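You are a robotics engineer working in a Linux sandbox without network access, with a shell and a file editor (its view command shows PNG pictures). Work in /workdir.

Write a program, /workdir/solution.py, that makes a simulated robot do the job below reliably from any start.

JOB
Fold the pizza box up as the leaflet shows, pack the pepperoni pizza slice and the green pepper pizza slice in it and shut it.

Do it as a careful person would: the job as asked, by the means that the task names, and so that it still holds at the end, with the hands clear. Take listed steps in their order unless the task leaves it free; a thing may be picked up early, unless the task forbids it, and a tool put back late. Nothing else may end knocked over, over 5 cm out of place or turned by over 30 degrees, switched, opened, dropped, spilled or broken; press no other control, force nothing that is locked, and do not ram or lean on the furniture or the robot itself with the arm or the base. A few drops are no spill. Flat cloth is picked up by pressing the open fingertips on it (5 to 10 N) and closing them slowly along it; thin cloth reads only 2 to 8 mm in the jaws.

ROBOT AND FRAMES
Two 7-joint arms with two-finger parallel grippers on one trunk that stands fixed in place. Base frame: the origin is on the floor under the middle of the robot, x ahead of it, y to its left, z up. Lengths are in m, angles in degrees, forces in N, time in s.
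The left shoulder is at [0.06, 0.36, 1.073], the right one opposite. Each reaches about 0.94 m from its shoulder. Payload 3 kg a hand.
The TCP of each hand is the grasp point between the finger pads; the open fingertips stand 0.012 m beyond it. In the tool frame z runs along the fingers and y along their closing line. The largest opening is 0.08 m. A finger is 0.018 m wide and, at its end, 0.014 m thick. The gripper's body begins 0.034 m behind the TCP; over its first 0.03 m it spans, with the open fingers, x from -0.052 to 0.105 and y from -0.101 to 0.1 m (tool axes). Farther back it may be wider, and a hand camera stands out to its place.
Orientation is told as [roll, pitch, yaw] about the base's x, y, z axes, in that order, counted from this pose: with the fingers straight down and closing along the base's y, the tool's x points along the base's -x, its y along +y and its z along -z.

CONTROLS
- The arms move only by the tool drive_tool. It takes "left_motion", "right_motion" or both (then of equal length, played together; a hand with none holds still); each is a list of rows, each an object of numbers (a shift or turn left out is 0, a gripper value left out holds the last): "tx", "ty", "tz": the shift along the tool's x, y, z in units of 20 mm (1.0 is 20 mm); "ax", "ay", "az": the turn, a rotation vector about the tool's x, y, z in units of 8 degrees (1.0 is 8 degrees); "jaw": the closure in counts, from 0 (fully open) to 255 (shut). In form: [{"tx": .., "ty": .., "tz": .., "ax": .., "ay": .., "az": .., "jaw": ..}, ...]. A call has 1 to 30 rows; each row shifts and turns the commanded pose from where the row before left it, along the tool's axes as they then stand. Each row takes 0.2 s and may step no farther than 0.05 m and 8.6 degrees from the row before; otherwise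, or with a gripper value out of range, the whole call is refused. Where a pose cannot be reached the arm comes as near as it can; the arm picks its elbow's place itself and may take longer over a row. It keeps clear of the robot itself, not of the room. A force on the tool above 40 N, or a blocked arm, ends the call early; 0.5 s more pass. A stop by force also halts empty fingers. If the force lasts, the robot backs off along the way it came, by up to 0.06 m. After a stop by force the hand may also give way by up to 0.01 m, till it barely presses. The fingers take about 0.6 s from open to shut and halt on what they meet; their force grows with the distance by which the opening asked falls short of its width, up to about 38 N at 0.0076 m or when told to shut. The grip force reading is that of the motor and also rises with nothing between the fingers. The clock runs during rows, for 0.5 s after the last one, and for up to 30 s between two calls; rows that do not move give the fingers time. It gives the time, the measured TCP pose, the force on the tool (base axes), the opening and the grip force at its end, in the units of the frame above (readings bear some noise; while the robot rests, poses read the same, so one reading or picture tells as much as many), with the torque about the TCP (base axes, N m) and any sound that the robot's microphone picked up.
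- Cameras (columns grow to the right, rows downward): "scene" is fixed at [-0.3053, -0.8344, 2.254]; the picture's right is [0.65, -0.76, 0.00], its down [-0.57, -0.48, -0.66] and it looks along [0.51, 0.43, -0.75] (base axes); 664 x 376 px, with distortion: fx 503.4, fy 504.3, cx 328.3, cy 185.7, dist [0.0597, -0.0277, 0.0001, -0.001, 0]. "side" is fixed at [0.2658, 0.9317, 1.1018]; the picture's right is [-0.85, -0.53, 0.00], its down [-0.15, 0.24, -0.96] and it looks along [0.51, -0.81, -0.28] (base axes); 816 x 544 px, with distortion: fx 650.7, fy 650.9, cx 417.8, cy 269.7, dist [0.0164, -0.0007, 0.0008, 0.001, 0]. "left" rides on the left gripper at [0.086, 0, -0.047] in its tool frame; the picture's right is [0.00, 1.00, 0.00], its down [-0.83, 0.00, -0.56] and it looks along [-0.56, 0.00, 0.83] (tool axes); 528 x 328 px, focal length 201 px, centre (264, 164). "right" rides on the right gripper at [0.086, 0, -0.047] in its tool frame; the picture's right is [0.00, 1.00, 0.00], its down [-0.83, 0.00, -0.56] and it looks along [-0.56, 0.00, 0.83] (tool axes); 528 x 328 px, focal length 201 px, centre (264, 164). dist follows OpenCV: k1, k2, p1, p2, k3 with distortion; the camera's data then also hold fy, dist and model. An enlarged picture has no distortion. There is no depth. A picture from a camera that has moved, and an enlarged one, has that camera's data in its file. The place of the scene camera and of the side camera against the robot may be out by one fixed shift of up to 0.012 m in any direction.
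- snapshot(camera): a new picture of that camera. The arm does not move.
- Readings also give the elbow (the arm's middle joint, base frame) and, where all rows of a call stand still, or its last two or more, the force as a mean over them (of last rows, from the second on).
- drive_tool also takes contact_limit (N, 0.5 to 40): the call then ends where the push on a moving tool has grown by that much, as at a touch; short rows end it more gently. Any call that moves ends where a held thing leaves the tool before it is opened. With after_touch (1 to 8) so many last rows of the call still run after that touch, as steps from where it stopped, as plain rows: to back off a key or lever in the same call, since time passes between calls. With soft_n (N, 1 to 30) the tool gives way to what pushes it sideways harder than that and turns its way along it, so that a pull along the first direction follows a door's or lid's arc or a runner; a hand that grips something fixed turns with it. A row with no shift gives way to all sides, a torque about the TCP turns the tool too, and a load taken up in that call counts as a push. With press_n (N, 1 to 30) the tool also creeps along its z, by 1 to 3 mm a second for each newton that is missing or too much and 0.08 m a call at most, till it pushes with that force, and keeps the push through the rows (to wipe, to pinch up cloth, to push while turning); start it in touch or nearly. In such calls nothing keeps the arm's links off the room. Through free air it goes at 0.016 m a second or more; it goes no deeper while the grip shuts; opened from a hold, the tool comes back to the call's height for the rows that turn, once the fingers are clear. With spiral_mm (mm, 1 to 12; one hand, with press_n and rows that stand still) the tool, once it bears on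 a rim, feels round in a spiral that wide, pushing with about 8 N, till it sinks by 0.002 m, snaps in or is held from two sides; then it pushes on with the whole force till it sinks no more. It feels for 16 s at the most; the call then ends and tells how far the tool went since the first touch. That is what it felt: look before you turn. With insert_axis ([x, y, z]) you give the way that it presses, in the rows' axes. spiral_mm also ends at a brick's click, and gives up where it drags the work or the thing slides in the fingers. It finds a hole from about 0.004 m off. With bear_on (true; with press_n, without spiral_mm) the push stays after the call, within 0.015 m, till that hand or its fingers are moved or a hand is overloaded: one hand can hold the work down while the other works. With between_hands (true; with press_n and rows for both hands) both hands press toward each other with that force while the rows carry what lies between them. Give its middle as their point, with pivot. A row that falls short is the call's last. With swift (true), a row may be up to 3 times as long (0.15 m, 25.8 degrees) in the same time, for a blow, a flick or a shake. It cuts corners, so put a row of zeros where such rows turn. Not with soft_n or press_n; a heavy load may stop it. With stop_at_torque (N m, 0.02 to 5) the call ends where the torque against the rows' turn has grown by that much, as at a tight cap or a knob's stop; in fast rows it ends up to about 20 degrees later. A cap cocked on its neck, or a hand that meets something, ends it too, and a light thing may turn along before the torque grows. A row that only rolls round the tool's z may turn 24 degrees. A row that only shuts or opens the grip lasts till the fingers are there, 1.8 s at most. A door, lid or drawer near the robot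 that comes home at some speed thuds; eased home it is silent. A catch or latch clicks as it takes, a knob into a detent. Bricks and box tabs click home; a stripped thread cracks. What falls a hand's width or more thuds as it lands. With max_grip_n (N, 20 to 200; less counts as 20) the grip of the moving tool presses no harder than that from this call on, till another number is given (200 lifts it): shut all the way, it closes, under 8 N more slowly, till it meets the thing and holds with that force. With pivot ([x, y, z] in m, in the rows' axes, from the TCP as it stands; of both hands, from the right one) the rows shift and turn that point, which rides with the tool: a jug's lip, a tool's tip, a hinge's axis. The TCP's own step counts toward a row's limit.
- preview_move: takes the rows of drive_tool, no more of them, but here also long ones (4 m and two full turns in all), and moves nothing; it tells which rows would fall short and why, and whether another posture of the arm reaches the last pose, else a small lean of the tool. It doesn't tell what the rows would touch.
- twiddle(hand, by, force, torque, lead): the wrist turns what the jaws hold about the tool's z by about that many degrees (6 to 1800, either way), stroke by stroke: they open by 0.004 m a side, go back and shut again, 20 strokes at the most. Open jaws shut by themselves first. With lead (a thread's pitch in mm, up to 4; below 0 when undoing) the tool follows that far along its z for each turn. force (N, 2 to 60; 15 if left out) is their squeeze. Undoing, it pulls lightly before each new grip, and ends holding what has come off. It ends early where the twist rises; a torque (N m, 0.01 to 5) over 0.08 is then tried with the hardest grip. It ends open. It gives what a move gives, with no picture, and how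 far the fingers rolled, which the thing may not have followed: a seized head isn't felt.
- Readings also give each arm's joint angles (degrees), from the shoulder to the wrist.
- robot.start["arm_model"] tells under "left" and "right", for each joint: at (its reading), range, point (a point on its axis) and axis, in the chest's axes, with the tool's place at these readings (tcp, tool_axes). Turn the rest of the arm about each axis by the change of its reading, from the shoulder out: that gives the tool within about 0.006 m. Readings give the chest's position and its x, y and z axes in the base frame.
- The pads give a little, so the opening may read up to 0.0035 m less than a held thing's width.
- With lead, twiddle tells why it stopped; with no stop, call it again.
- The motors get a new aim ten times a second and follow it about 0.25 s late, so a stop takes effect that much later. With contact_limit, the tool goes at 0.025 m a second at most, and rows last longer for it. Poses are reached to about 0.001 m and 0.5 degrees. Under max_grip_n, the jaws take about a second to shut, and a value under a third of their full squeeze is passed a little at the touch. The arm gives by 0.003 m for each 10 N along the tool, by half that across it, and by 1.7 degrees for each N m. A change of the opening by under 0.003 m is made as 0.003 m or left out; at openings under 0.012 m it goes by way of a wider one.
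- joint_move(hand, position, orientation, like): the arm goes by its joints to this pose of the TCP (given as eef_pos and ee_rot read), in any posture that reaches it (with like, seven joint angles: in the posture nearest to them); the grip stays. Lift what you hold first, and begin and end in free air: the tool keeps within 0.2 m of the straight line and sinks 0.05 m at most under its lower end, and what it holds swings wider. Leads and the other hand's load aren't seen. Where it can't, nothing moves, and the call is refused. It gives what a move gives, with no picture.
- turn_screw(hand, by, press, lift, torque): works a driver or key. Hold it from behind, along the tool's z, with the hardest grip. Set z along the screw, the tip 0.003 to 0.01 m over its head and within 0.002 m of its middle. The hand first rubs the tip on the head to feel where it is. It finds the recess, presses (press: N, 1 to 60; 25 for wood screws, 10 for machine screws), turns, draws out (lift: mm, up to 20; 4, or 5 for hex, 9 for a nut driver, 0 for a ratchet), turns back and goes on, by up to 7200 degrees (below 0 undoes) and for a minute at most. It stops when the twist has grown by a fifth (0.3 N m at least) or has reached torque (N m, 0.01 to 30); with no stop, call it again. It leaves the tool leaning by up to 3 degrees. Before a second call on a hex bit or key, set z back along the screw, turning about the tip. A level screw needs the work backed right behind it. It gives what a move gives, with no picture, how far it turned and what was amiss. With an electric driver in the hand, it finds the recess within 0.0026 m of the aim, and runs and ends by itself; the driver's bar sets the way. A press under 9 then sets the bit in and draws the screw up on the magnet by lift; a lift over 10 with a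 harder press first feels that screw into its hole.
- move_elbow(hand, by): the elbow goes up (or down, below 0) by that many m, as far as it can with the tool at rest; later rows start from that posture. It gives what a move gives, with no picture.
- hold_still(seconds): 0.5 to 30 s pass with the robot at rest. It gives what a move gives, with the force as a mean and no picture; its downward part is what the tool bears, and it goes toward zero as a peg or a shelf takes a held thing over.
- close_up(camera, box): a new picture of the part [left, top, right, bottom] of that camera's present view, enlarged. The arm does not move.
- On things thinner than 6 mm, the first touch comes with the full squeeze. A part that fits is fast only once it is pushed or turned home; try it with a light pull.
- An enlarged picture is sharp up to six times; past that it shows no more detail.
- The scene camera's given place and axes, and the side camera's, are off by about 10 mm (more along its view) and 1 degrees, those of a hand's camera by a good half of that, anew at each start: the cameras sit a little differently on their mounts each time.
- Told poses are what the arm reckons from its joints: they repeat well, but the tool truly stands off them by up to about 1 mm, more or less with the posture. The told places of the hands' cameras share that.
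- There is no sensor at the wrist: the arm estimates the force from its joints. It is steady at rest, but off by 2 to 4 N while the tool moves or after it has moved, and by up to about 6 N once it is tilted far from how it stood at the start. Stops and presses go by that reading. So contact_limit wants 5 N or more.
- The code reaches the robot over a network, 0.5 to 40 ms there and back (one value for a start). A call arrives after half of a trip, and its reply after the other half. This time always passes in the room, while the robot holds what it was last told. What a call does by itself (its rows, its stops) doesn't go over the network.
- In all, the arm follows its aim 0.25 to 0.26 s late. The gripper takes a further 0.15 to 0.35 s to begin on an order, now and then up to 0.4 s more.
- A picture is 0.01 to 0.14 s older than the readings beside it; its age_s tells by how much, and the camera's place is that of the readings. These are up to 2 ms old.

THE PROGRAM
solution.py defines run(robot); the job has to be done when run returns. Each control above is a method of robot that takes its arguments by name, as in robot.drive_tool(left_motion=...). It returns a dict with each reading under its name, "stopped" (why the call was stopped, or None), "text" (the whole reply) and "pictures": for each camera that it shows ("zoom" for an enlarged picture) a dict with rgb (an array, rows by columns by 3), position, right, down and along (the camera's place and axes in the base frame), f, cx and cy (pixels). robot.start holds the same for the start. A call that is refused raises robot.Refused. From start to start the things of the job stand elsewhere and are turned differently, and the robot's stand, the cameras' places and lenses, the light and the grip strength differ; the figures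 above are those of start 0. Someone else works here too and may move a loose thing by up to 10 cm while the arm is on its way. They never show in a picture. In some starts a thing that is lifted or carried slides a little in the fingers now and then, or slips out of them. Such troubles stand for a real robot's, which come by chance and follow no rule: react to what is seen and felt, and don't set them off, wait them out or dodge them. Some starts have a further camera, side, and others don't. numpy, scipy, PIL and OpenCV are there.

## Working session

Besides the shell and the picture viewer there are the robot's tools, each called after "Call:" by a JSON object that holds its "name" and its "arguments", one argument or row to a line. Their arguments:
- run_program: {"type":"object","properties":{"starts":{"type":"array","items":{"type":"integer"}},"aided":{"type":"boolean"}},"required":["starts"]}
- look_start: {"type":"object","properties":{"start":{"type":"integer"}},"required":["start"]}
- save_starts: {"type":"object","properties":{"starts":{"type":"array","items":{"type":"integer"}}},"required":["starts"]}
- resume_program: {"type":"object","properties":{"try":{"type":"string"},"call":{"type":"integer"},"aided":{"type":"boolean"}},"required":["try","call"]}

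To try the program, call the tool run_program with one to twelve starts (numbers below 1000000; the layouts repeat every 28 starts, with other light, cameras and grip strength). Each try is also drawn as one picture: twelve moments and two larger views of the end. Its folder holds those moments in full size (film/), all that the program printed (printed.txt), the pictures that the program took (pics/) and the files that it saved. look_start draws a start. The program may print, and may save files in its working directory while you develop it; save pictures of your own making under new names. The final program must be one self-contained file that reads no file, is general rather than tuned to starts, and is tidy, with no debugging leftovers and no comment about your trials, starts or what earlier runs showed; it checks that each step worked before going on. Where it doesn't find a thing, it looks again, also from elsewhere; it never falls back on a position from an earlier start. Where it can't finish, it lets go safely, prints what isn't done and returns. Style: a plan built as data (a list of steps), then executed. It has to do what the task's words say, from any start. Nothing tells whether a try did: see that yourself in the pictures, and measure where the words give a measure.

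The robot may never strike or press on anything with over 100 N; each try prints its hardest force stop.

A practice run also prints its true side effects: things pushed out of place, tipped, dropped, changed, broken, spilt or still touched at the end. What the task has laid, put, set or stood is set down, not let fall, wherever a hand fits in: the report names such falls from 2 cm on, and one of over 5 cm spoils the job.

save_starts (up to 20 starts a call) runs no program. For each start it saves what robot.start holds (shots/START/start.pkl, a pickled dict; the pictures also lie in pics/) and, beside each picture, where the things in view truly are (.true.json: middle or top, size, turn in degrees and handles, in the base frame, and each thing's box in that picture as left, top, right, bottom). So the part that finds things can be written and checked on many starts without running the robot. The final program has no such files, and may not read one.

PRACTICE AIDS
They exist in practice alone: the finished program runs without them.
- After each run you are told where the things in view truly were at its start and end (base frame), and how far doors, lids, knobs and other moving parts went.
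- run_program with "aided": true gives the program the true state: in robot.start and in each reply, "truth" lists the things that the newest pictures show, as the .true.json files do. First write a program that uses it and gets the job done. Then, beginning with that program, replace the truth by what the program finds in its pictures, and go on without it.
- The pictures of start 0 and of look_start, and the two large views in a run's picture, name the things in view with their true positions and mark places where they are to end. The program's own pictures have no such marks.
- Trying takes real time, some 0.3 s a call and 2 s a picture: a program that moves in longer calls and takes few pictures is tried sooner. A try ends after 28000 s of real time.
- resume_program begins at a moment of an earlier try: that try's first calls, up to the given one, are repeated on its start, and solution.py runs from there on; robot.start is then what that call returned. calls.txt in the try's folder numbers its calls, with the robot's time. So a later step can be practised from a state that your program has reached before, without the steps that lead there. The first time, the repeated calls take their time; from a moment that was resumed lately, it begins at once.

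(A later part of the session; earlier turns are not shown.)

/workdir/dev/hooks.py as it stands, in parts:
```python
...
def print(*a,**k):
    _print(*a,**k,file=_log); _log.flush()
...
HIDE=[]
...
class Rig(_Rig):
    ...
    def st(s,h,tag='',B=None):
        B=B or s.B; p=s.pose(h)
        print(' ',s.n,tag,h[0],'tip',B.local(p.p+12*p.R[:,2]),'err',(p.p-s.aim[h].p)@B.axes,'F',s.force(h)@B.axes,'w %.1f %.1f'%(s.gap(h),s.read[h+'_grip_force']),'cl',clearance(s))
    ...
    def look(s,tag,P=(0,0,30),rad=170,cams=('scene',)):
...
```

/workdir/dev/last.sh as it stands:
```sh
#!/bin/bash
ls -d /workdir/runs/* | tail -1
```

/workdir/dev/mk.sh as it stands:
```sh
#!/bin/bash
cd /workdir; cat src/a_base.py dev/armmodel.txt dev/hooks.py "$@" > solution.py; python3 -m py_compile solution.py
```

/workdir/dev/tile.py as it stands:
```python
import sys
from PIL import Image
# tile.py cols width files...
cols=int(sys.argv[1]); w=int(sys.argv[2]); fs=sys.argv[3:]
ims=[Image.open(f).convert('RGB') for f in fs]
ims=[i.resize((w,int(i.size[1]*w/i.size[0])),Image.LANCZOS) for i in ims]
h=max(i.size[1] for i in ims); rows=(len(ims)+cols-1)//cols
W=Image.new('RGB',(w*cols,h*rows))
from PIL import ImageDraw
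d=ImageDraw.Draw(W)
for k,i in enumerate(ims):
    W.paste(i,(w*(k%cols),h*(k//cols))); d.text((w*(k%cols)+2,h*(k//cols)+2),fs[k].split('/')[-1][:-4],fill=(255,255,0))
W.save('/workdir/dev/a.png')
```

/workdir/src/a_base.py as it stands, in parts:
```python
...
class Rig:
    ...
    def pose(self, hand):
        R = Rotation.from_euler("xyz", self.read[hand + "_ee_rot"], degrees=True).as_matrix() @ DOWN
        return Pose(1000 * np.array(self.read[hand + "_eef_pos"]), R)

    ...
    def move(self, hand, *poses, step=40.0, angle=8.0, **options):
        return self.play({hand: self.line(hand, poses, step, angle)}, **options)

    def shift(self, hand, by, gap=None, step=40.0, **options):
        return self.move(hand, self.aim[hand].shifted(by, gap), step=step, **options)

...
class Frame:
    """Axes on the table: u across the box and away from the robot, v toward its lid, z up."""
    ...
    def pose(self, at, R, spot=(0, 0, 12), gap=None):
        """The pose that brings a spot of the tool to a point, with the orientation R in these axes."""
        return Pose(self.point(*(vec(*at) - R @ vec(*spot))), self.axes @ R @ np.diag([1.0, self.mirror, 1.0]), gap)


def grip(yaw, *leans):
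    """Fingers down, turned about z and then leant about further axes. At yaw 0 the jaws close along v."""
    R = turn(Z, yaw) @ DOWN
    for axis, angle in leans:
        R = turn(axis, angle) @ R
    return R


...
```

Call:
{"name": "resume_program", "arguments": {
  "try": "runs/031_start1",
  "call": 132,
  "aided": true
}}

```text
start 1: the program ran to its end; ended at 327 s after 61 calls; force stops 0; side effects: pizza box left side is still touched; picture: runs/039_start1/film.png
truly, at the start (base frame, m): pizza box middle [0.642, 0.087, 0.741], turned -3.0 degrees; pepperoni pizza slice middle [0.618, -0.292, 0.761], turned -115.0 degrees; pizza box inside top [0.642, 0.088, 0.743], turned -3.0 degrees; green pepper pizza slice middle [0.759, -0.367, 0.761], turned -120.0 degrees; pizza box left back ear middle [0.532, 0.212, 0.741], turned to 0.0 degrees (shut 90.0, open 0.0); pizza box back wall middle [0.648, 0.207, 0.741], turned to -0.0 degrees (shut 90.0, open 0.0); pizza box left side middle [0.526, 0.092, 0.741], turned to 0.0 degrees (shut 90.0, open 0.0); pizza box left lid wing middle [0.548, 0.331, 0.741], turned to 0.0 degrees (shut 90.0, open 0.0); pizza box lid middle [0.653, 0.323, 0.741], turned to 0.0 degrees (shut 90.0, open 0.0); pizza box right back ear middle [0.763, 0.201, 0.741], turned to 0.0 degrees (shut 90.0, open 0.0); pizza box right side middle [0.757, 0.081, 0.741], turned to 0.0 degrees (shut 90.0, open 0.0); pizza box left front ear middle [0.521, -0.03, 0.741], turned to -0.0 degrees (shut 90.0, open 0.0); serving board middle [0.688, -0.329, 0.746], turned -118.0 degrees; pizza box front wall middle [0.636, -0.034, 0.741], turned to -0.0 degrees (shut 90.0, open 0.0); pizza box wall top middle [0.635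, -0.061, 0.741], turned to -0.0 degrees (shut 90.0, open 0.0); pizza box right lid wing middle [0.759, 0.321, 0.741], turned to 0.0 degrees (shut 90.0, open 0.0)
truly, at the end (base frame, m): pizza box middle [0.64, 0.086, 0.742], turned -3.0 degrees; pepperoni pizza slice middle [0.618, -0.292, 0.761], turned -115.0 degrees; green pepper pizza slice middle [0.759, -0.367, 0.761], turned -120.0 degrees; pizza box left back ear middle [0.58, 0.184, 0.766], turned to 84.9 degrees (shut 90.0, open 0.0); pizza box left side middle [0.549, 0.09, 0.766], turned to 89.6 degrees (shut 90.0, open 0.0); pizza box wall top middle [0.635, -0.04, 0.783], turned to 54.6 degrees (shut 90.0, open 0.0); pizza box inner wall middle [0.636, -0.016, 0.794], turned to 54.7 degrees (shut 90.0, open 0.0); pizza box back wall middle [0.646, 0.207, 0.741], turned to 0.0 degrees (shut 90.0, open 0.0); pizza box left front ear middle [0.574, -0.006, 0.766], turned to 87.0 degrees (shut 90.0, open 0.0); pizza box front wall middle [0.635, -0.026, 0.761], turned to 51.4 degrees (shut 90.0, open 0.0); pizza box right back ear middle [0.711, 0.178, 0.768], turned to 85.7 degrees (shut 90.0, open 0.0); pizza box right front ear middle [0.701, -0.013, 0.768], turned to 85.3 degrees (shut 90.0, open 0.0); pizza box left lid wing middle [0.545, 0.33, 0.742], turned to 0.0 degrees (shut 90.0, open 0.0); pizza box lid middle [0.651, 0.322, 0.741], turned to 0.0 degrees (shut 90.0, open 0.0); pizza box right side middle [0.734, 0.082, 0.766], turned to 84.6 degrees (shut 90.0, open 0.0); serving board middle [0.688, -0.329, 0.746], turned -118.0 degrees
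truly, parts that move: pizza box left back ear turns from 90 (shut) to 0 (open) degrees: 0 at the start, 0 to 85 on the way, 84.9 at the end; pizza box back wall turns from 90 (shut) to 0 (open) degrees: -0 at the start, -0.2 to 0.2 on the way, 0 at the end; pizza box left side turns from 90 (shut) to 0 (open) degrees: 0 at the start, 0 to 90 on the way, 89.6 at the end; pizza box left lid wing turns from 90 (shut) to 0 (open) degrees: 0 at the start, 0 to 0 on the way, 0 at the end; pizza box lid turns from 90 (shut) to 0 (open) degrees: 0 at the start, -0.1 to 0.3 on the way, 0 at the end; pizza box right back ear turns from 90 (shut) to 0 (open) degrees: 0 at the start, 0 to 85.8 on the way, 85.7 at the end; pizza box right side turns from 90 (shut) to 0 (open) degrees: 0 at the start, 0 to 90 on the way, 84.6 at the end; pizza box left front ear turns from 90 (shut) to 0 (open) degrees: -0 at the start, -0 to 104.5 on the way, 87 at the end
```

```bash
cd /workdir; d=$(dev/last.sh); tail -n +6 $d/log.txt | sed 's/\[6.*t 0//'; python3 dev/tile.py 4 400 $(ls $d/v*.png | tail -12)
```

```text
  20 near r tip [ -49.1 -226.7    0.3] err [ 0.2 -0.1  0.5] F [ 1.3  1.4 -0.2] w 19.9 0.0 cl (197, 155)
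  21 push r tip [ -50.6 -222.7    0.1] err [ 1.  -4.6  1.1] F [ 2.2 -9.5  3.3] w 17.5 0.0 cl (193, 150)
  22 stroke r tip [ -51.3 -212.2   37.9] err [ 0.3 -2.6  0.1] F [ 1.1 -6.  -2.4] w 18.3 0.0 cl (179, 143)
LOOK 23 stroke  0.741 fwall=12 innerwall=10 Lfear=85 Lside=90 Rfear=85 Rside=81 walltop=10
LOOK 25 back  0.741 Lfear=85 Lside=90 Rfear=85 Rside=81
  26 push r tip [ -50.3 -224.     0. ] err [ 1.2 -2.3  1.3] F [ 1.9 -3.7  2.5] w 18.7 0.0 cl (194, 151)
  27 lift r tip [ -49.9 -190.7   63.7] err [ 1.1 -0.3  0.3] F [ 0.7  0.1 -4.7] w 19.9 0.0 cl (214, 155)
LOOK 29 l45  0.742 fwall=36 innerwall=9 Lfear=86 Lside=90 Rfear=85 Rside=81 walltop=10
  30 up r tip [ -49.5 -120.8   83.4] err [ 1.7 -0.   2.3] F [-0.8 -0.4  3.3] w 19.9 0.1 cl (156, 94)
LOOK 31 l90  0.741 fwall=64 innerwall=13 Lfear=88 Lside=90 Rfear=85 Rside=81 walltop=36
  32 over r tip [-48.7 -96.7  52.4] err [2.  0.  2.8] F [1.1 1.6 4.4] w 58.5 1.4 cl (169, 89)
LOOK 33 over  0.741 fwall=84 innerwall=11 Lfear=89 Lside=90 Rfear=89 Rside=81 walltop=51
  34 s r tip [-48.9 -85.   53.3] err [ 1.9 -2.   2.3] F [ 1.8 -3.3  0.7] w 41.7 0.2 cl (158, 79)
LOOK 35 s  0.741 fwall=91 innerwall=11 Lfear=102 Lside=90 Rfear=98 Rside=81 walltop=50
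  36 s r tip [-48.9 -80.8  48.1] err [ 2.4 -1.4  3.6] F [ 2.6 -3.7  6.2] w 41.7 0.1 cl (112, 38)
LOOK 37 s  0.741 fwall=91 innerwall=22 Lfear=104 Lside=90 Rfear=99 Rside=84 walltop=64
  38 s r tip [-49.6 -78.   39.5] err [1.5 0.7 2.5] F [0.2 0.2 3.1] w 42.1 0.0 cl (61, 8)
LOOK 39 s  0.741 fwall=91 innerwall=36 Lfear=93 Lside=90 Rfear=95 Rside=87 walltop=74
  40 s r tip [-49.6 -80.4  31. ] err [1.5 0.7 3. ] F [0.5 0.9 3.1] w 38.2 0.2 cl (66, 13)
LOOK 41 s  0.741 fwall=90 innerwall=36 Lfear=90 Lside=90 Rfear=92 Rside=89 walltop=89
STOP 42 stopped in row 6 (right hand): the held thing left the tool; the commanded pose is now the measured one
  42 s r tip [-50.  -83.9  27.8] err [0. 0. 0.] F [-0.1  0.8  0.9] w 30.8 1.2 cl (69, 15)
LOOK 43 s  0.741 fwall=88 innerwall=41 Lfear=90 Lside=90 Rfear=90 Rside=90 walltop=96
  44 s r tip [-50.1 -87.9  14.9] err [0.8 1.6 1.9] F [-0.5  3.7  6.1] w 23.4 2.5 cl (74, 17)
LOOK 45 s  0.741 fwall=89 innerwall=61 Lfear=90 Lside=90 Rfear=90 Rside=90 walltop=97
  46 s r tip [-49.5 -88.5  14.6] err [0.6 3.3 3.6] F [-0.   6.9  8.3] w 21.5 18.4 cl (77, 19)
LOOK 47 s  0.741 fwall=89 innerwall=68 Lfear=90 Lside=90 Rfear=90 Rside=90 walltop=93
  49 shut r tip [-49.2 -88.   14.6] err [0.7 2.8 3.6] F [-0.4  6.2  7.5] w 21.1 18.6 cl (78, 20)
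LOOK 50 shut  0.741 fwall=89 innerwall=70 Lfear=90 Lside=90 Rfear=90 Rside=90 walltop=91
  51 6 r tip [-49.4 -89.2  14.8] err [0.5 1.9 2. ] F [-0.   7.7  5. ] w 16.8 14.0 cl (93, 28)
LOOK 52 rock  0.742 fwall=89 innerwall=86 Lfear=90 Lside=90 Rfear=90 Rside=89 walltop=80
  53 12 r tip [-49.5 -90.3  14.4] err [0.4 1.  1. ] F [0.6 6.5 4.9] w 15.2 20.7 cl (107, 35)
LOOK 54 rock  0.742 fwall=89 innerwall=95 Lfear=90 Lside=90 Rfear=90 Rside=89 walltop=75
  55 0 r tip [-48.8 -90.1  14.6] err [0.7 0.7 2.6] F [-0.   5.4  7.5] w 14.8 20.6 cl (79, 21)
LOOK 56 rock  0.741 fwall=89 innerwall=96 Lfear=90 Lside=90 Rfear=90 Rside=88 walltop=74
LOOK 61 end  0.742 fwall=51 innerwall=55 Lfear=87 Lside=90 Rfear=85 Rside=85 walltop=55
```

```bash
cd /workdir; sed -n 181,184p runs/039_start1/calls.txt; cat > dev/e16.py <<'E'
HIDE[:]=["back ear"]
def run(robot):
    r=Rig(robot); r.B=Frame((640,86,740),-3); B=r.look('s',cams=('side',)); K,F='left','right'
    r.aim[F]=B.pose((-50,-91,11),grip(180))
    r.st(F)
    def go(v,z,l,tag=''):
        r.move(F,B.pose((-50,v,z),grip(180,(U,l))),angle=2,step=2); r.st(F,(v,z,l)); r.look('rock',(0,-90,40),110,('side',))
        t=r.T; print('     ',[t[k]['now'] for k in('front wall','wall top','inner wall')])
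    for v,z,l in((-88,13,0),(-86,14,6),(-86,14,12),(-86,15,18),(-86,15,24),(-86,14,12),(-86,14,0),(-86,14,-8),(-84,16,8),(-84,16,20),(-90,12,0)):
        go(v,z,l)
    r.shift(F,0*Z,40); r.look('end',cams=('side',))
E
dev/mk.sh dev/ops.py dev/e16.py
```

```text
181 317.5 s hold_still
182 317.5 s close_up
183 319.2 s drive_tool
184 319.2 s close_up
```

Call:
{"name": "resume_program", "arguments": {
  "try": "runs/039_start1",
  "call": 182,
  "aided": true
}}

```text
start 1: the program ran to its end; ended at 341 s after 26 calls; force stops 0; side effects: pizza box left side is still touched; picture: runs/040_start1/film.png
truly, at the start (base frame, m): pizza box middle [0.642, 0.087, 0.741], turned -3.0 degrees; pepperoni pizza slice middle [0.618, -0.292, 0.761], turned -115.0 degrees; pizza box inside top [0.642, 0.088, 0.743], turned -3.0 degrees; green pepper pizza slice middle [0.759, -0.367, 0.761], turned -120.0 degrees; pizza box left back ear middle [0.532, 0.212, 0.741], turned to 0.0 degrees (shut 90.0, open 0.0); pizza box back wall middle [0.648, 0.207, 0.741], turned to -0.0 degrees (shut 90.0, open 0.0); pizza box left side middle [0.526, 0.092, 0.741], turned to 0.0 degrees (shut 90.0, open 0.0); pizza box left lid wing middle [0.548, 0.331, 0.741], turned to 0.0 degrees (shut 90.0, open 0.0); pizza box lid middle [0.653, 0.323, 0.741], turned to 0.0 degrees (shut 90.0, open 0.0); pizza box right back ear middle [0.763, 0.201, 0.741], turned to 0.0 degrees (shut 90.0, open 0.0); pizza box right side middle [0.757, 0.081, 0.741], turned to 0.0 degrees (shut 90.0, open 0.0); pizza box left front ear middle [0.521, -0.03, 0.741], turned to -0.0 degrees (shut 90.0, open 0.0); serving board middle [0.688, -0.329, 0.746], turned -118.0 degrees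; pizza box front wall middle [0.636, -0.034, 0.741], turned to -0.0 degrees (shut 90.0, open 0.0); pizza box wall top middle [0.635, -0.061, 0.741], turned to -0.0 degrees (shut 90.0, open 0.0); pizza box right lid wing middle [0.759, 0.321, 0.741], turned to 0.0 degrees (shut 90.0, open 0.0)
truly, at the end (base frame, m): pizza box middle [0.64, 0.086, 0.742], turned -3.0 degrees; pepperoni pizza slice middle [0.618, -0.292, 0.761], turned -115.0 degrees; pizza box inside top [0.64, 0.088, 0.743], turned -3.0 degrees; green pepper pizza slice middle [0.759, -0.367, 0.761], turned -120.0 degrees; pizza box left back ear middle [0.58, 0.184, 0.766], turned to 84.9 degrees (shut 90.0, open 0.0); pizza box inner wall middle [0.635, -0.004, 0.767], turned to 99.1 degrees (shut 90.0, open 0.0); pizza box front wall middle [0.635, -0.011, 0.766], turned to 89.5 degrees (shut 90.0, open 0.0); pizza box wall top middle [0.635, -0.008, 0.79], turned to 79.9 degrees (shut 90.0, open 0.0); pizza box left side middle [0.548, 0.09, 0.766], turned to 90.0 degrees (shut 90.0, open 0.0); pizza box back wall middle [0.645, 0.207, 0.742], turned to -0.1 degrees (shut 90.0, open 0.0); pizza box right front ear middle [0.698, -0.01, 0.766], turned to 89.6 degrees (shut 90.0, open 0.0); pizza box right back ear middle [0.709, 0.178, 0.766], turned to 85.7 degrees (shut 90.0, open 0.0); pizza box right side middle [0.732, 0.081, 0.766], turned to 88.7 degrees (shut 90.0, open 0.0); pizza box left lid wing middle [0.545, 0.33, 0.742], turned to 0.0 degrees (shut 90.0, open 0.0); pizza box lid middle [0.651, 0.322, 0.741], turned to 0.1 degrees (shut 90.0, open 0.0); pizza box right lid wing middle [0.757, 0.32, 0.742], turned to 0.0 degrees (shut 90.0, open 0.0)
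truly, parts that move: pizza box left back ear turns from 90 (shut) to 0 (open) degrees: 0 at the start, 0 to 85 on the way, 84.9 at the end; pizza box back wall turns from 90 (shut) to 0 (open) degrees: -0 at the start, -0.7 to 0.2 on the way, -0.1 at the end; pizza box left side turns from 90 (shut) to 0 (open) degrees: 0 at the start, 0 to 90 on the way, 90 at the end; pizza box left lid wing turns from 90 (shut) to 0 (open) degrees: 0 at the start, 0 to 0 on the way, 0 at the end; pizza box lid turns from 90 (shut) to 0 (open) degrees: 0 at the start, -0.1 to 0.3 on the way, 0.1 at the end; pizza box right back ear turns from 90 (shut) to 0 (open) degrees: 0 at the start, 0 to 85.8 on the way, 85.7 at the end; pizza box right side turns from 90 (shut) to 0 (open) degrees: 0 at the start, 0 to 90 on the way, 88.7 at the end; pizza box left front ear turns from 90 (shut) to 0 (open) degrees: -0 at the start, -0 to 104.5 on the way, 89.6 at the end
```

```bash
cd /workdir; d=$(dev/last.sh); cat $d/log.txt | sed 's/\[6.*t 0//'
```

```text
LOOK 2 s  0.741 fwall=89 innerwall=70 Lfear=90 Lside=90 Rfear=90 Rside=90 walltop=91
  2  r tip [-49.1 -87.6  14.5] err [0.9 3.3 3.5] F [-1.2  5.4  9.7] w 21.1 17.6 cl (78, 20)
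  3 (-88, 13, 0) r tip [-48.9 -87.1  14.6] err [1.1 0.8 1.6] F [-0.5  2.2  5. ] w 20.7 17.5 cl (77, 19)
LOOK 4 rock  0.741 fwall=89 innerwall=71 Lfear=90 Lside=90 Rfear=90 Rside=89 walltop=91
      [88.7, 90.6, 71.0]
  5 (-86, 14, 6) r tip [-48.8 -87.7  14.8] err [ 1.3 -1.2  0.8] F [ 1.4 -1.4  7. ] w 17.2 14.5 cl (91, 27)
LOOK 6 rock  0.741 fwall=89 innerwall=86 Lfear=90 Lside=90 Rfear=90 Rside=89 walltop=81
      [88.7, 81.0, 85.5]
  7 (-86, 14, 12) r tip [-49.4 -89.1  15. ] err [ 1.4 -1.4  1.1] F [-0.2 -1.   6.9] w 15.2 20.8 cl (106, 34)
LOOK 8 rock  0.742 fwall=89 innerwall=94 Lfear=90 Lside=90 Rfear=90 Rside=88 walltop=76
      [88.9, 75.7, 94.1]
  9 (-86, 15, 18) r tip [-49.2 -89.6  15.8] err [ 1.5 -1.1  0.9] F [2.2 2.2 4.3] w 16.4 21.5 cl (120, 40)
LOOK 10 rock  0.742 fwall=89 innerwall=98 Lfear=90 Lside=90 Rfear=90 Rside=88 walltop=74
      [89.0, 73.5, 97.9]
  11 (-86, 15, 24) r tip [-49.2 -89.4  16. ] err [ 1.5 -0.7  1.1] F [1.4 2.4 7. ] w 16.8 20.6 cl (133, 47)
LOOK 12 rock  0.742 fwall=90 innerwall=108 Lfear=90 Lside=90 Rfear=90 Rside=88 walltop=70
      [89.8, 69.6, 108.5]
  13 (-86, 14, 12) r tip [-49.3 -90.9  14.1] err [ 1.4 -2.4  0.2] F [ 1.4 -0.6  3.5] w 12.9 19.1 cl (108, 36)
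LOOK 14 rock  0.742 fwall=90 innerwall=109 Lfear=90 Lside=90 Rfear=90 Rside=88 walltop=70
      [89.8, 69.6, 109.0]
  15 (-86, 14, 0) r tip [-49.  -91.2  12.7] err [ 1.7 -2.7 -1.3] F [ 2.4 -5.5  0.1] w 9.7 12.9 cl (78, 22)
LOOK 16 rock  0.742 fwall=90 innerwall=110 Lfear=90 Lside=90 Rfear=90 Rside=88 walltop=68
      [90.5, 68.5, 110.0]
  17 (-86, 14, -8) r tip [-48.7 -93.8  12.5] err [ 2.2 -3.9 -1.5] F [ 0.6 -6.8  1. ] w 10.5 21.0 cl (58, 13)
LOOK 18 rock  0.742 fwall=90 innerwall=102 Lfear=90 Lside=90 Rfear=90 Rside=89 walltop=78
      [90.5, 78.1, 102.3]
  19 (-84, 16, 8) r tip [-49.8 -92.4  13.5] err [ 1.6 -3.6 -2.5] F [ 4.9 -5.  -1.3] w 10.5 20.9 cl (97, 31)
LOOK 20 rock  0.742 fwall=90 innerwall=106 Lfear=90 Lside=90 Rfear=90 Rside=89 walltop=74
      [89.8, 74.3, 105.9]
  21 (-84, 16, 20) r tip [-49.7 -90.5  15.1] err [ 1.1 -2.2 -0.8] F [ 2.9 -2.1 -1.2] w 14.8 21.4 cl (125, 41)
LOOK 22 rock  0.742 fwall=90 innerwall=108 Lfear=90 Lside=90 Rfear=90 Rside=89 walltop=73
      [89.8, 72.7, 107.5]
SOUND 23 heard: click, click
  23 (-90, 12, 0) r tip [-49.3 -94.1  12.7] err [ 1.1 -0.6  0.7] F [ 1.6 -0.4  3.1] w 9.4 20.9 cl (79, 24)
LOOK 24 rock  0.742 fwall=90 innerwall=100 Lfear=90 Lside=90 Rfear=90 Rside=89 walltop=80
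      [89.7, 80.4, 100.0]
LOOK 26 end  0.742 fwall=90 innerwall=99 Lfear=90 Lside=90 Rfear=90 Rside=89 walltop=80
```

```bash
cd /workdir; ls; ls dev src; cat src/a_base.py
```

```text
__pycache__
dev
pics
runs
shots
solution.py
src
start0
dev:
a.png
an11.py
an12.py
armmodel.txt
b.png
e1.py
e10.py
e11.py
e12.py
e13.py
e14.py
e15.py
e16.py
e2.py
e3.py
e4.py
e5.py
e6.py
e7.py
e8.py
e9.py
fitc.py
hooks.py
last.sh
lib0.py
lib1.py
mk.sh
offl.py
ops.py
rect.py
summ.py
t2.py
t3.py
t_ik.py
tile.py

src:
a_base.py
import cv2
import numpy as np
from scipy.optimize import least_squares
from scipy.spatial.transform import Rotation

# Lengths are in millimetres and angles in degrees, except in calls to the robot.
HANDS = ("left", "right")
U, V, Z = np.eye(3)
DOWN = np.diag([-1.0, 1.0, -1.0])


class Trouble(Exception):
    """A step could not be done."""


def vec(*xyz):
    return np.array(xyz, float)


def turn(axis, angle):
    return Rotation.from_rotvec(np.asarray(axis, float) * np.radians(angle)).as_matrix()


def cos(angle):
    return np.cos(np.radians(angle))


def sin(angle):
    return np.sin(np.radians(angle))


def wrap(angle):
    return (angle + 180.0) % 360.0 - 180.0


class Pose:
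    """A place and orientation of the TCP, and the opening of the jaws (None keeps it)."""

    def __init__(self, p, R, gap=None):
        self.p, self.R, self.gap = np.array(p, float), R, gap

    def shifted(self, by, gap=None):
        return Pose(self.p + by, self.R, self.gap if gap is None else gap)

    def towards(self, other, step, angle):
        """Poses in even steps along the straight way to another pose."""
        rv = Rotation.from_matrix(self.R.T @ other.R).as_rotvec()
        n = int(np.ceil(max(np.linalg.norm(other.p - self.p) / step, np.degrees(np.linalg.norm(rv)) / angle, 1)))
        return [Pose(self.p + (other.p - self.p) * k / n, self.R @ Rotation.from_rotvec(rv * k / n).as_matrix(), other.gap)
                for k in range(1, n + 1)]


class Arm:
    """Kinematics of one arm, used to choose postures with the elbow up and out."""

    def __init__(self, model, chest, chest_axes, outward):
        A = np.array(chest_axes, float).T
        self.at = np.array(model["at"], float)
        self.range = np.array(model["range"], float)
        self.points = 1000 * (np.array(model["point"]) @ A.T + chest)
        self.axes = np.array(model["axis"]) @ A.T
        self.axes /= np.linalg.norm(self.axes, axis=1)[:, None]
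        self.tcp = 1000 * (A @ model["tcp"] + chest)
        self.tool = Rotation.from_matrix(A @ np.array(model["tool_axes"]).T).as_matrix()
        self.outward = outward

    def forward(self, q):
        """The joints' points and axes, and the tool's place and orientation."""
        turns = Rotation.from_rotvec(self.axes * np.radians(q - self.at)[:, None]).as_matrix()
        R, t, points, axes = np.eye(3), np.zeros(3), [], []
        for step, point, axis in zip(turns, self.points, self.axes):
            points.append(R @ point + t)
            axes.append(R @ axis)
            R, t = R @ step, t + R @ (point - step @ point)
        return np.array(points), np.array(axes), R @ self.tcp + t, R @ self.tool

    def compliance(self, q):
        """How far the tool gives, in millimetres for each newton."""
        points, axes, p, R = self.forward(np.array(q, float))
        J = np.cross(axes, (p - points) / 1000).T
        return J @ np.diag([0.45, 0.45, 0.58, 0.58, 1.0, 1.0, 1.0]) @ J.T + 0.2 * np.eye(3) + 0.12 * np.outer(R[:, 2], R[:, 2])

    def posture(self, pose, swivel=15.0):
        """Joint angles for a pose, and by how much they miss it."""
        def misfit(q):
            points, _, p, R = self.forward(q)
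            reach, upper = points[4] - points[0], points[3] - points[0]
            side = np.cross(Z, reach) * self.outward
            side /= np.linalg.norm(side)
            up = np.cross(reach, side) * self.outward / np.linalg.norm(reach)
            swing = np.degrees(np.arctan2(upper @ side, upper @ up))
            twist = np.degrees(Rotation.from_matrix(R @ pose.R.T).as_rotvec())
            return np.r_[p - pose.p, 2 * twist, 0.02 * (swing - swivel), 0.002 * q[[0, 2, 4]]]

        low, high = self.range[:, 0] + 4, self.range[:, 1] - 4
        best = None
        for roll in (-45.0, -150.0, 60.0):
            fit = least_squares(misfit, vec(0, 15, 0, 110, 0, 55, roll), bounds=(low, high), x_scale=30.0, max_nfev=60)
            if best is None or fit.cost < best.cost:
                best = fit
            if best.cost < 0.1:
                break
        return best.x, np.linalg.norm(best.fun[:6])


class Rig:
    """The two arms: keeps what they were told and what they last read."""

    def __init__(self, robot):
        self.robot = robot
        self.read = robot.start
        chest, axes = np.array(self.read["chest position"]), self.read["chest axes"]
        self.arms = {h: Arm(self.read["arm_model"][h], chest, axes, 1 if h == "left" else -1) for h in HANDS}
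        self.aim = {h: self.pose(h) for h in HANDS}

    def call(self, name, **args):
        reply = getattr(self.robot, name)(**args)
        if "left_eef_pos" in reply:
            self.read = reply
        return reply

    def pose(self, hand):
        R = Rotation.from_euler("xyz", self.read[hand + "_ee_rot"], degrees=True).as_matrix() @ DOWN
        return Pose(1000 * np.array(self.read[hand + "_eef_pos"]), R)

    def force(self, hand):
        return np.array(self.read[hand + "_wrist_force"], float)

    def gap(self, hand):
        return 1000 * self.read[hand + "_grip_width"]

    def give(self, hand, push):
        """How far beyond a thing the aim has to lie for the tool to push it with this force."""
        return self.arms[hand].compliance(self.read[hand + "_joint angles"]) @ push

    def rows(self, hand, poses):
        last, rows = self.aim[hand], []
        for pose in poses:
            shift = last.R.T @ (pose.p - last.p) / 20
            twist = np.degrees(Rotation.from_matrix(last.R.T @ pose.R).as_rotvec()) / 8
            row = {k: round(float(x), 5) for k, x in zip(("tx", "ty", "tz", "ax", "ay", "az"), (*shift, *twist))}
            if pose.gap is not None:
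                row["jaw"] = float(np.clip(255 * (1 - pose.gap / 80), 0, 255))
            rows.append(row)
            last = pose
        return rows

    def line(self, hand, poses, step=40.0, angle=8.0):
        """The rows' poses from the hand's present aim through the given poses."""
        out = [self.aim[hand]]
        for pose in poses:
            out += out[-1].towards(pose, step, angle)
        return out[1:]

    def play(self, paths, **options):
        """Plays one path of poses for each given hand. False if it was cut short."""
        n = max(map(len, paths.values()))
        paths = {h: path + [path[-1]] * (n - len(path)) for h, path in paths.items()}
        for i in range(0, n, 30):
            parts = {h: path[i:i + 30] for h, path in paths.items()}
            reply = self.call("drive_tool", **{h + "_motion": self.rows(h, part) for h, part in parts.items()}, **options)
            if reply["stopped"]:
                self.aim = {h: self.pose(h) for h in HANDS}
                return False
            if "out of reach" in reply["text"]:
                self.aim.update({h: self.pose(h) for h in paths})
                return False
            self.aim.update({h: part[-1] for h, part in parts.items()})
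        return True

    def move(self, hand, *poses, step=40.0, angle=8.0, **options):
        return self.play({hand: self.line(hand, poses, step, angle)}, **options)

    def shift(self, hand, by, gap=None, step=40.0, **options):
        return self.move(hand, self.aim[hand].shifted(by, gap), step=step, **options)

    def travel(self, hand, pose, swivel=15.0):
        """Goes through free air to a pose, ending in a posture with the elbow up and out."""
        q, miss = self.arms[hand].posture(pose, swivel)
        angles = Rotation.from_matrix(pose.R @ DOWN).as_euler("xyz", degrees=True)
        try:
            self.call("joint_move", hand=hand, position=(pose.p / 1000).tolist(), orientation=angles.tolist(), like=q.tolist())
        except self.robot.Refused:
            return self.move(hand, pose)
        self.aim[hand] = Pose(pose.p, pose.R)
        return pose.gap is None or self.move(hand, pose)

    def settle(self, hand, pose, axes=(1, 1, 1)):
        """Moves the aim so that the hand's reading comes to a pose along the chosen base axes."""
        error = (pose.p - self.pose(hand).p) * axes
        return np.linalg.norm(error) < 0.25 or self.shift(hand, error, step=2.0)


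class Frame:
    """Axes on the table: u across the box and away from the robot, v toward its lid, z up."""

    def __init__(self, origin, yaw, mirror=1):
        self.origin, self.yaw, self.mirror = np.array(origin, float), yaw, mirror
        self.axes = turn(Z, yaw) @ np.diag([1.0, mirror, 1.0])

    def point(self, u, v, z):
        return self.origin + self.axes @ vec(u, v, z)

    def way(self, u, v, z):
        return self.axes @ vec(u, v, z)

    def local(self, p):
        return (np.asarray(p) - self.origin) @ self.axes

    def pose(self, at, R, spot=(0, 0, 12), gap=None):
        """The pose that brings a spot of the tool to a point, with the orientation R in these axes."""
        return Pose(self.point(*(vec(*at) - R @ vec(*spot))), self.axes @ R @ np.diag([1.0, self.mirror, 1.0]), gap)


def grip(yaw, *leans):
    """Fingers down, turned about z and then leant about further axes. At yaw 0 the jaws close along v."""
    R = turn(Z, yaw) @ DOWN
    for axis, angle in leans:
        R = turn(axis, angle) @ R
    return R


def lowest(R, gap):
    """The middle of the fingertips' lowest corner, edge or face, in tool axes."""
    corners = np.array([(x, y, 12) for x in (-9, 9) for y in (-gap / 2 - 14, gap / 2 + 14)], float)
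    height = corners @ R[2]
    return corners[height < height.min() + 0.05].mean(axis=0)
```

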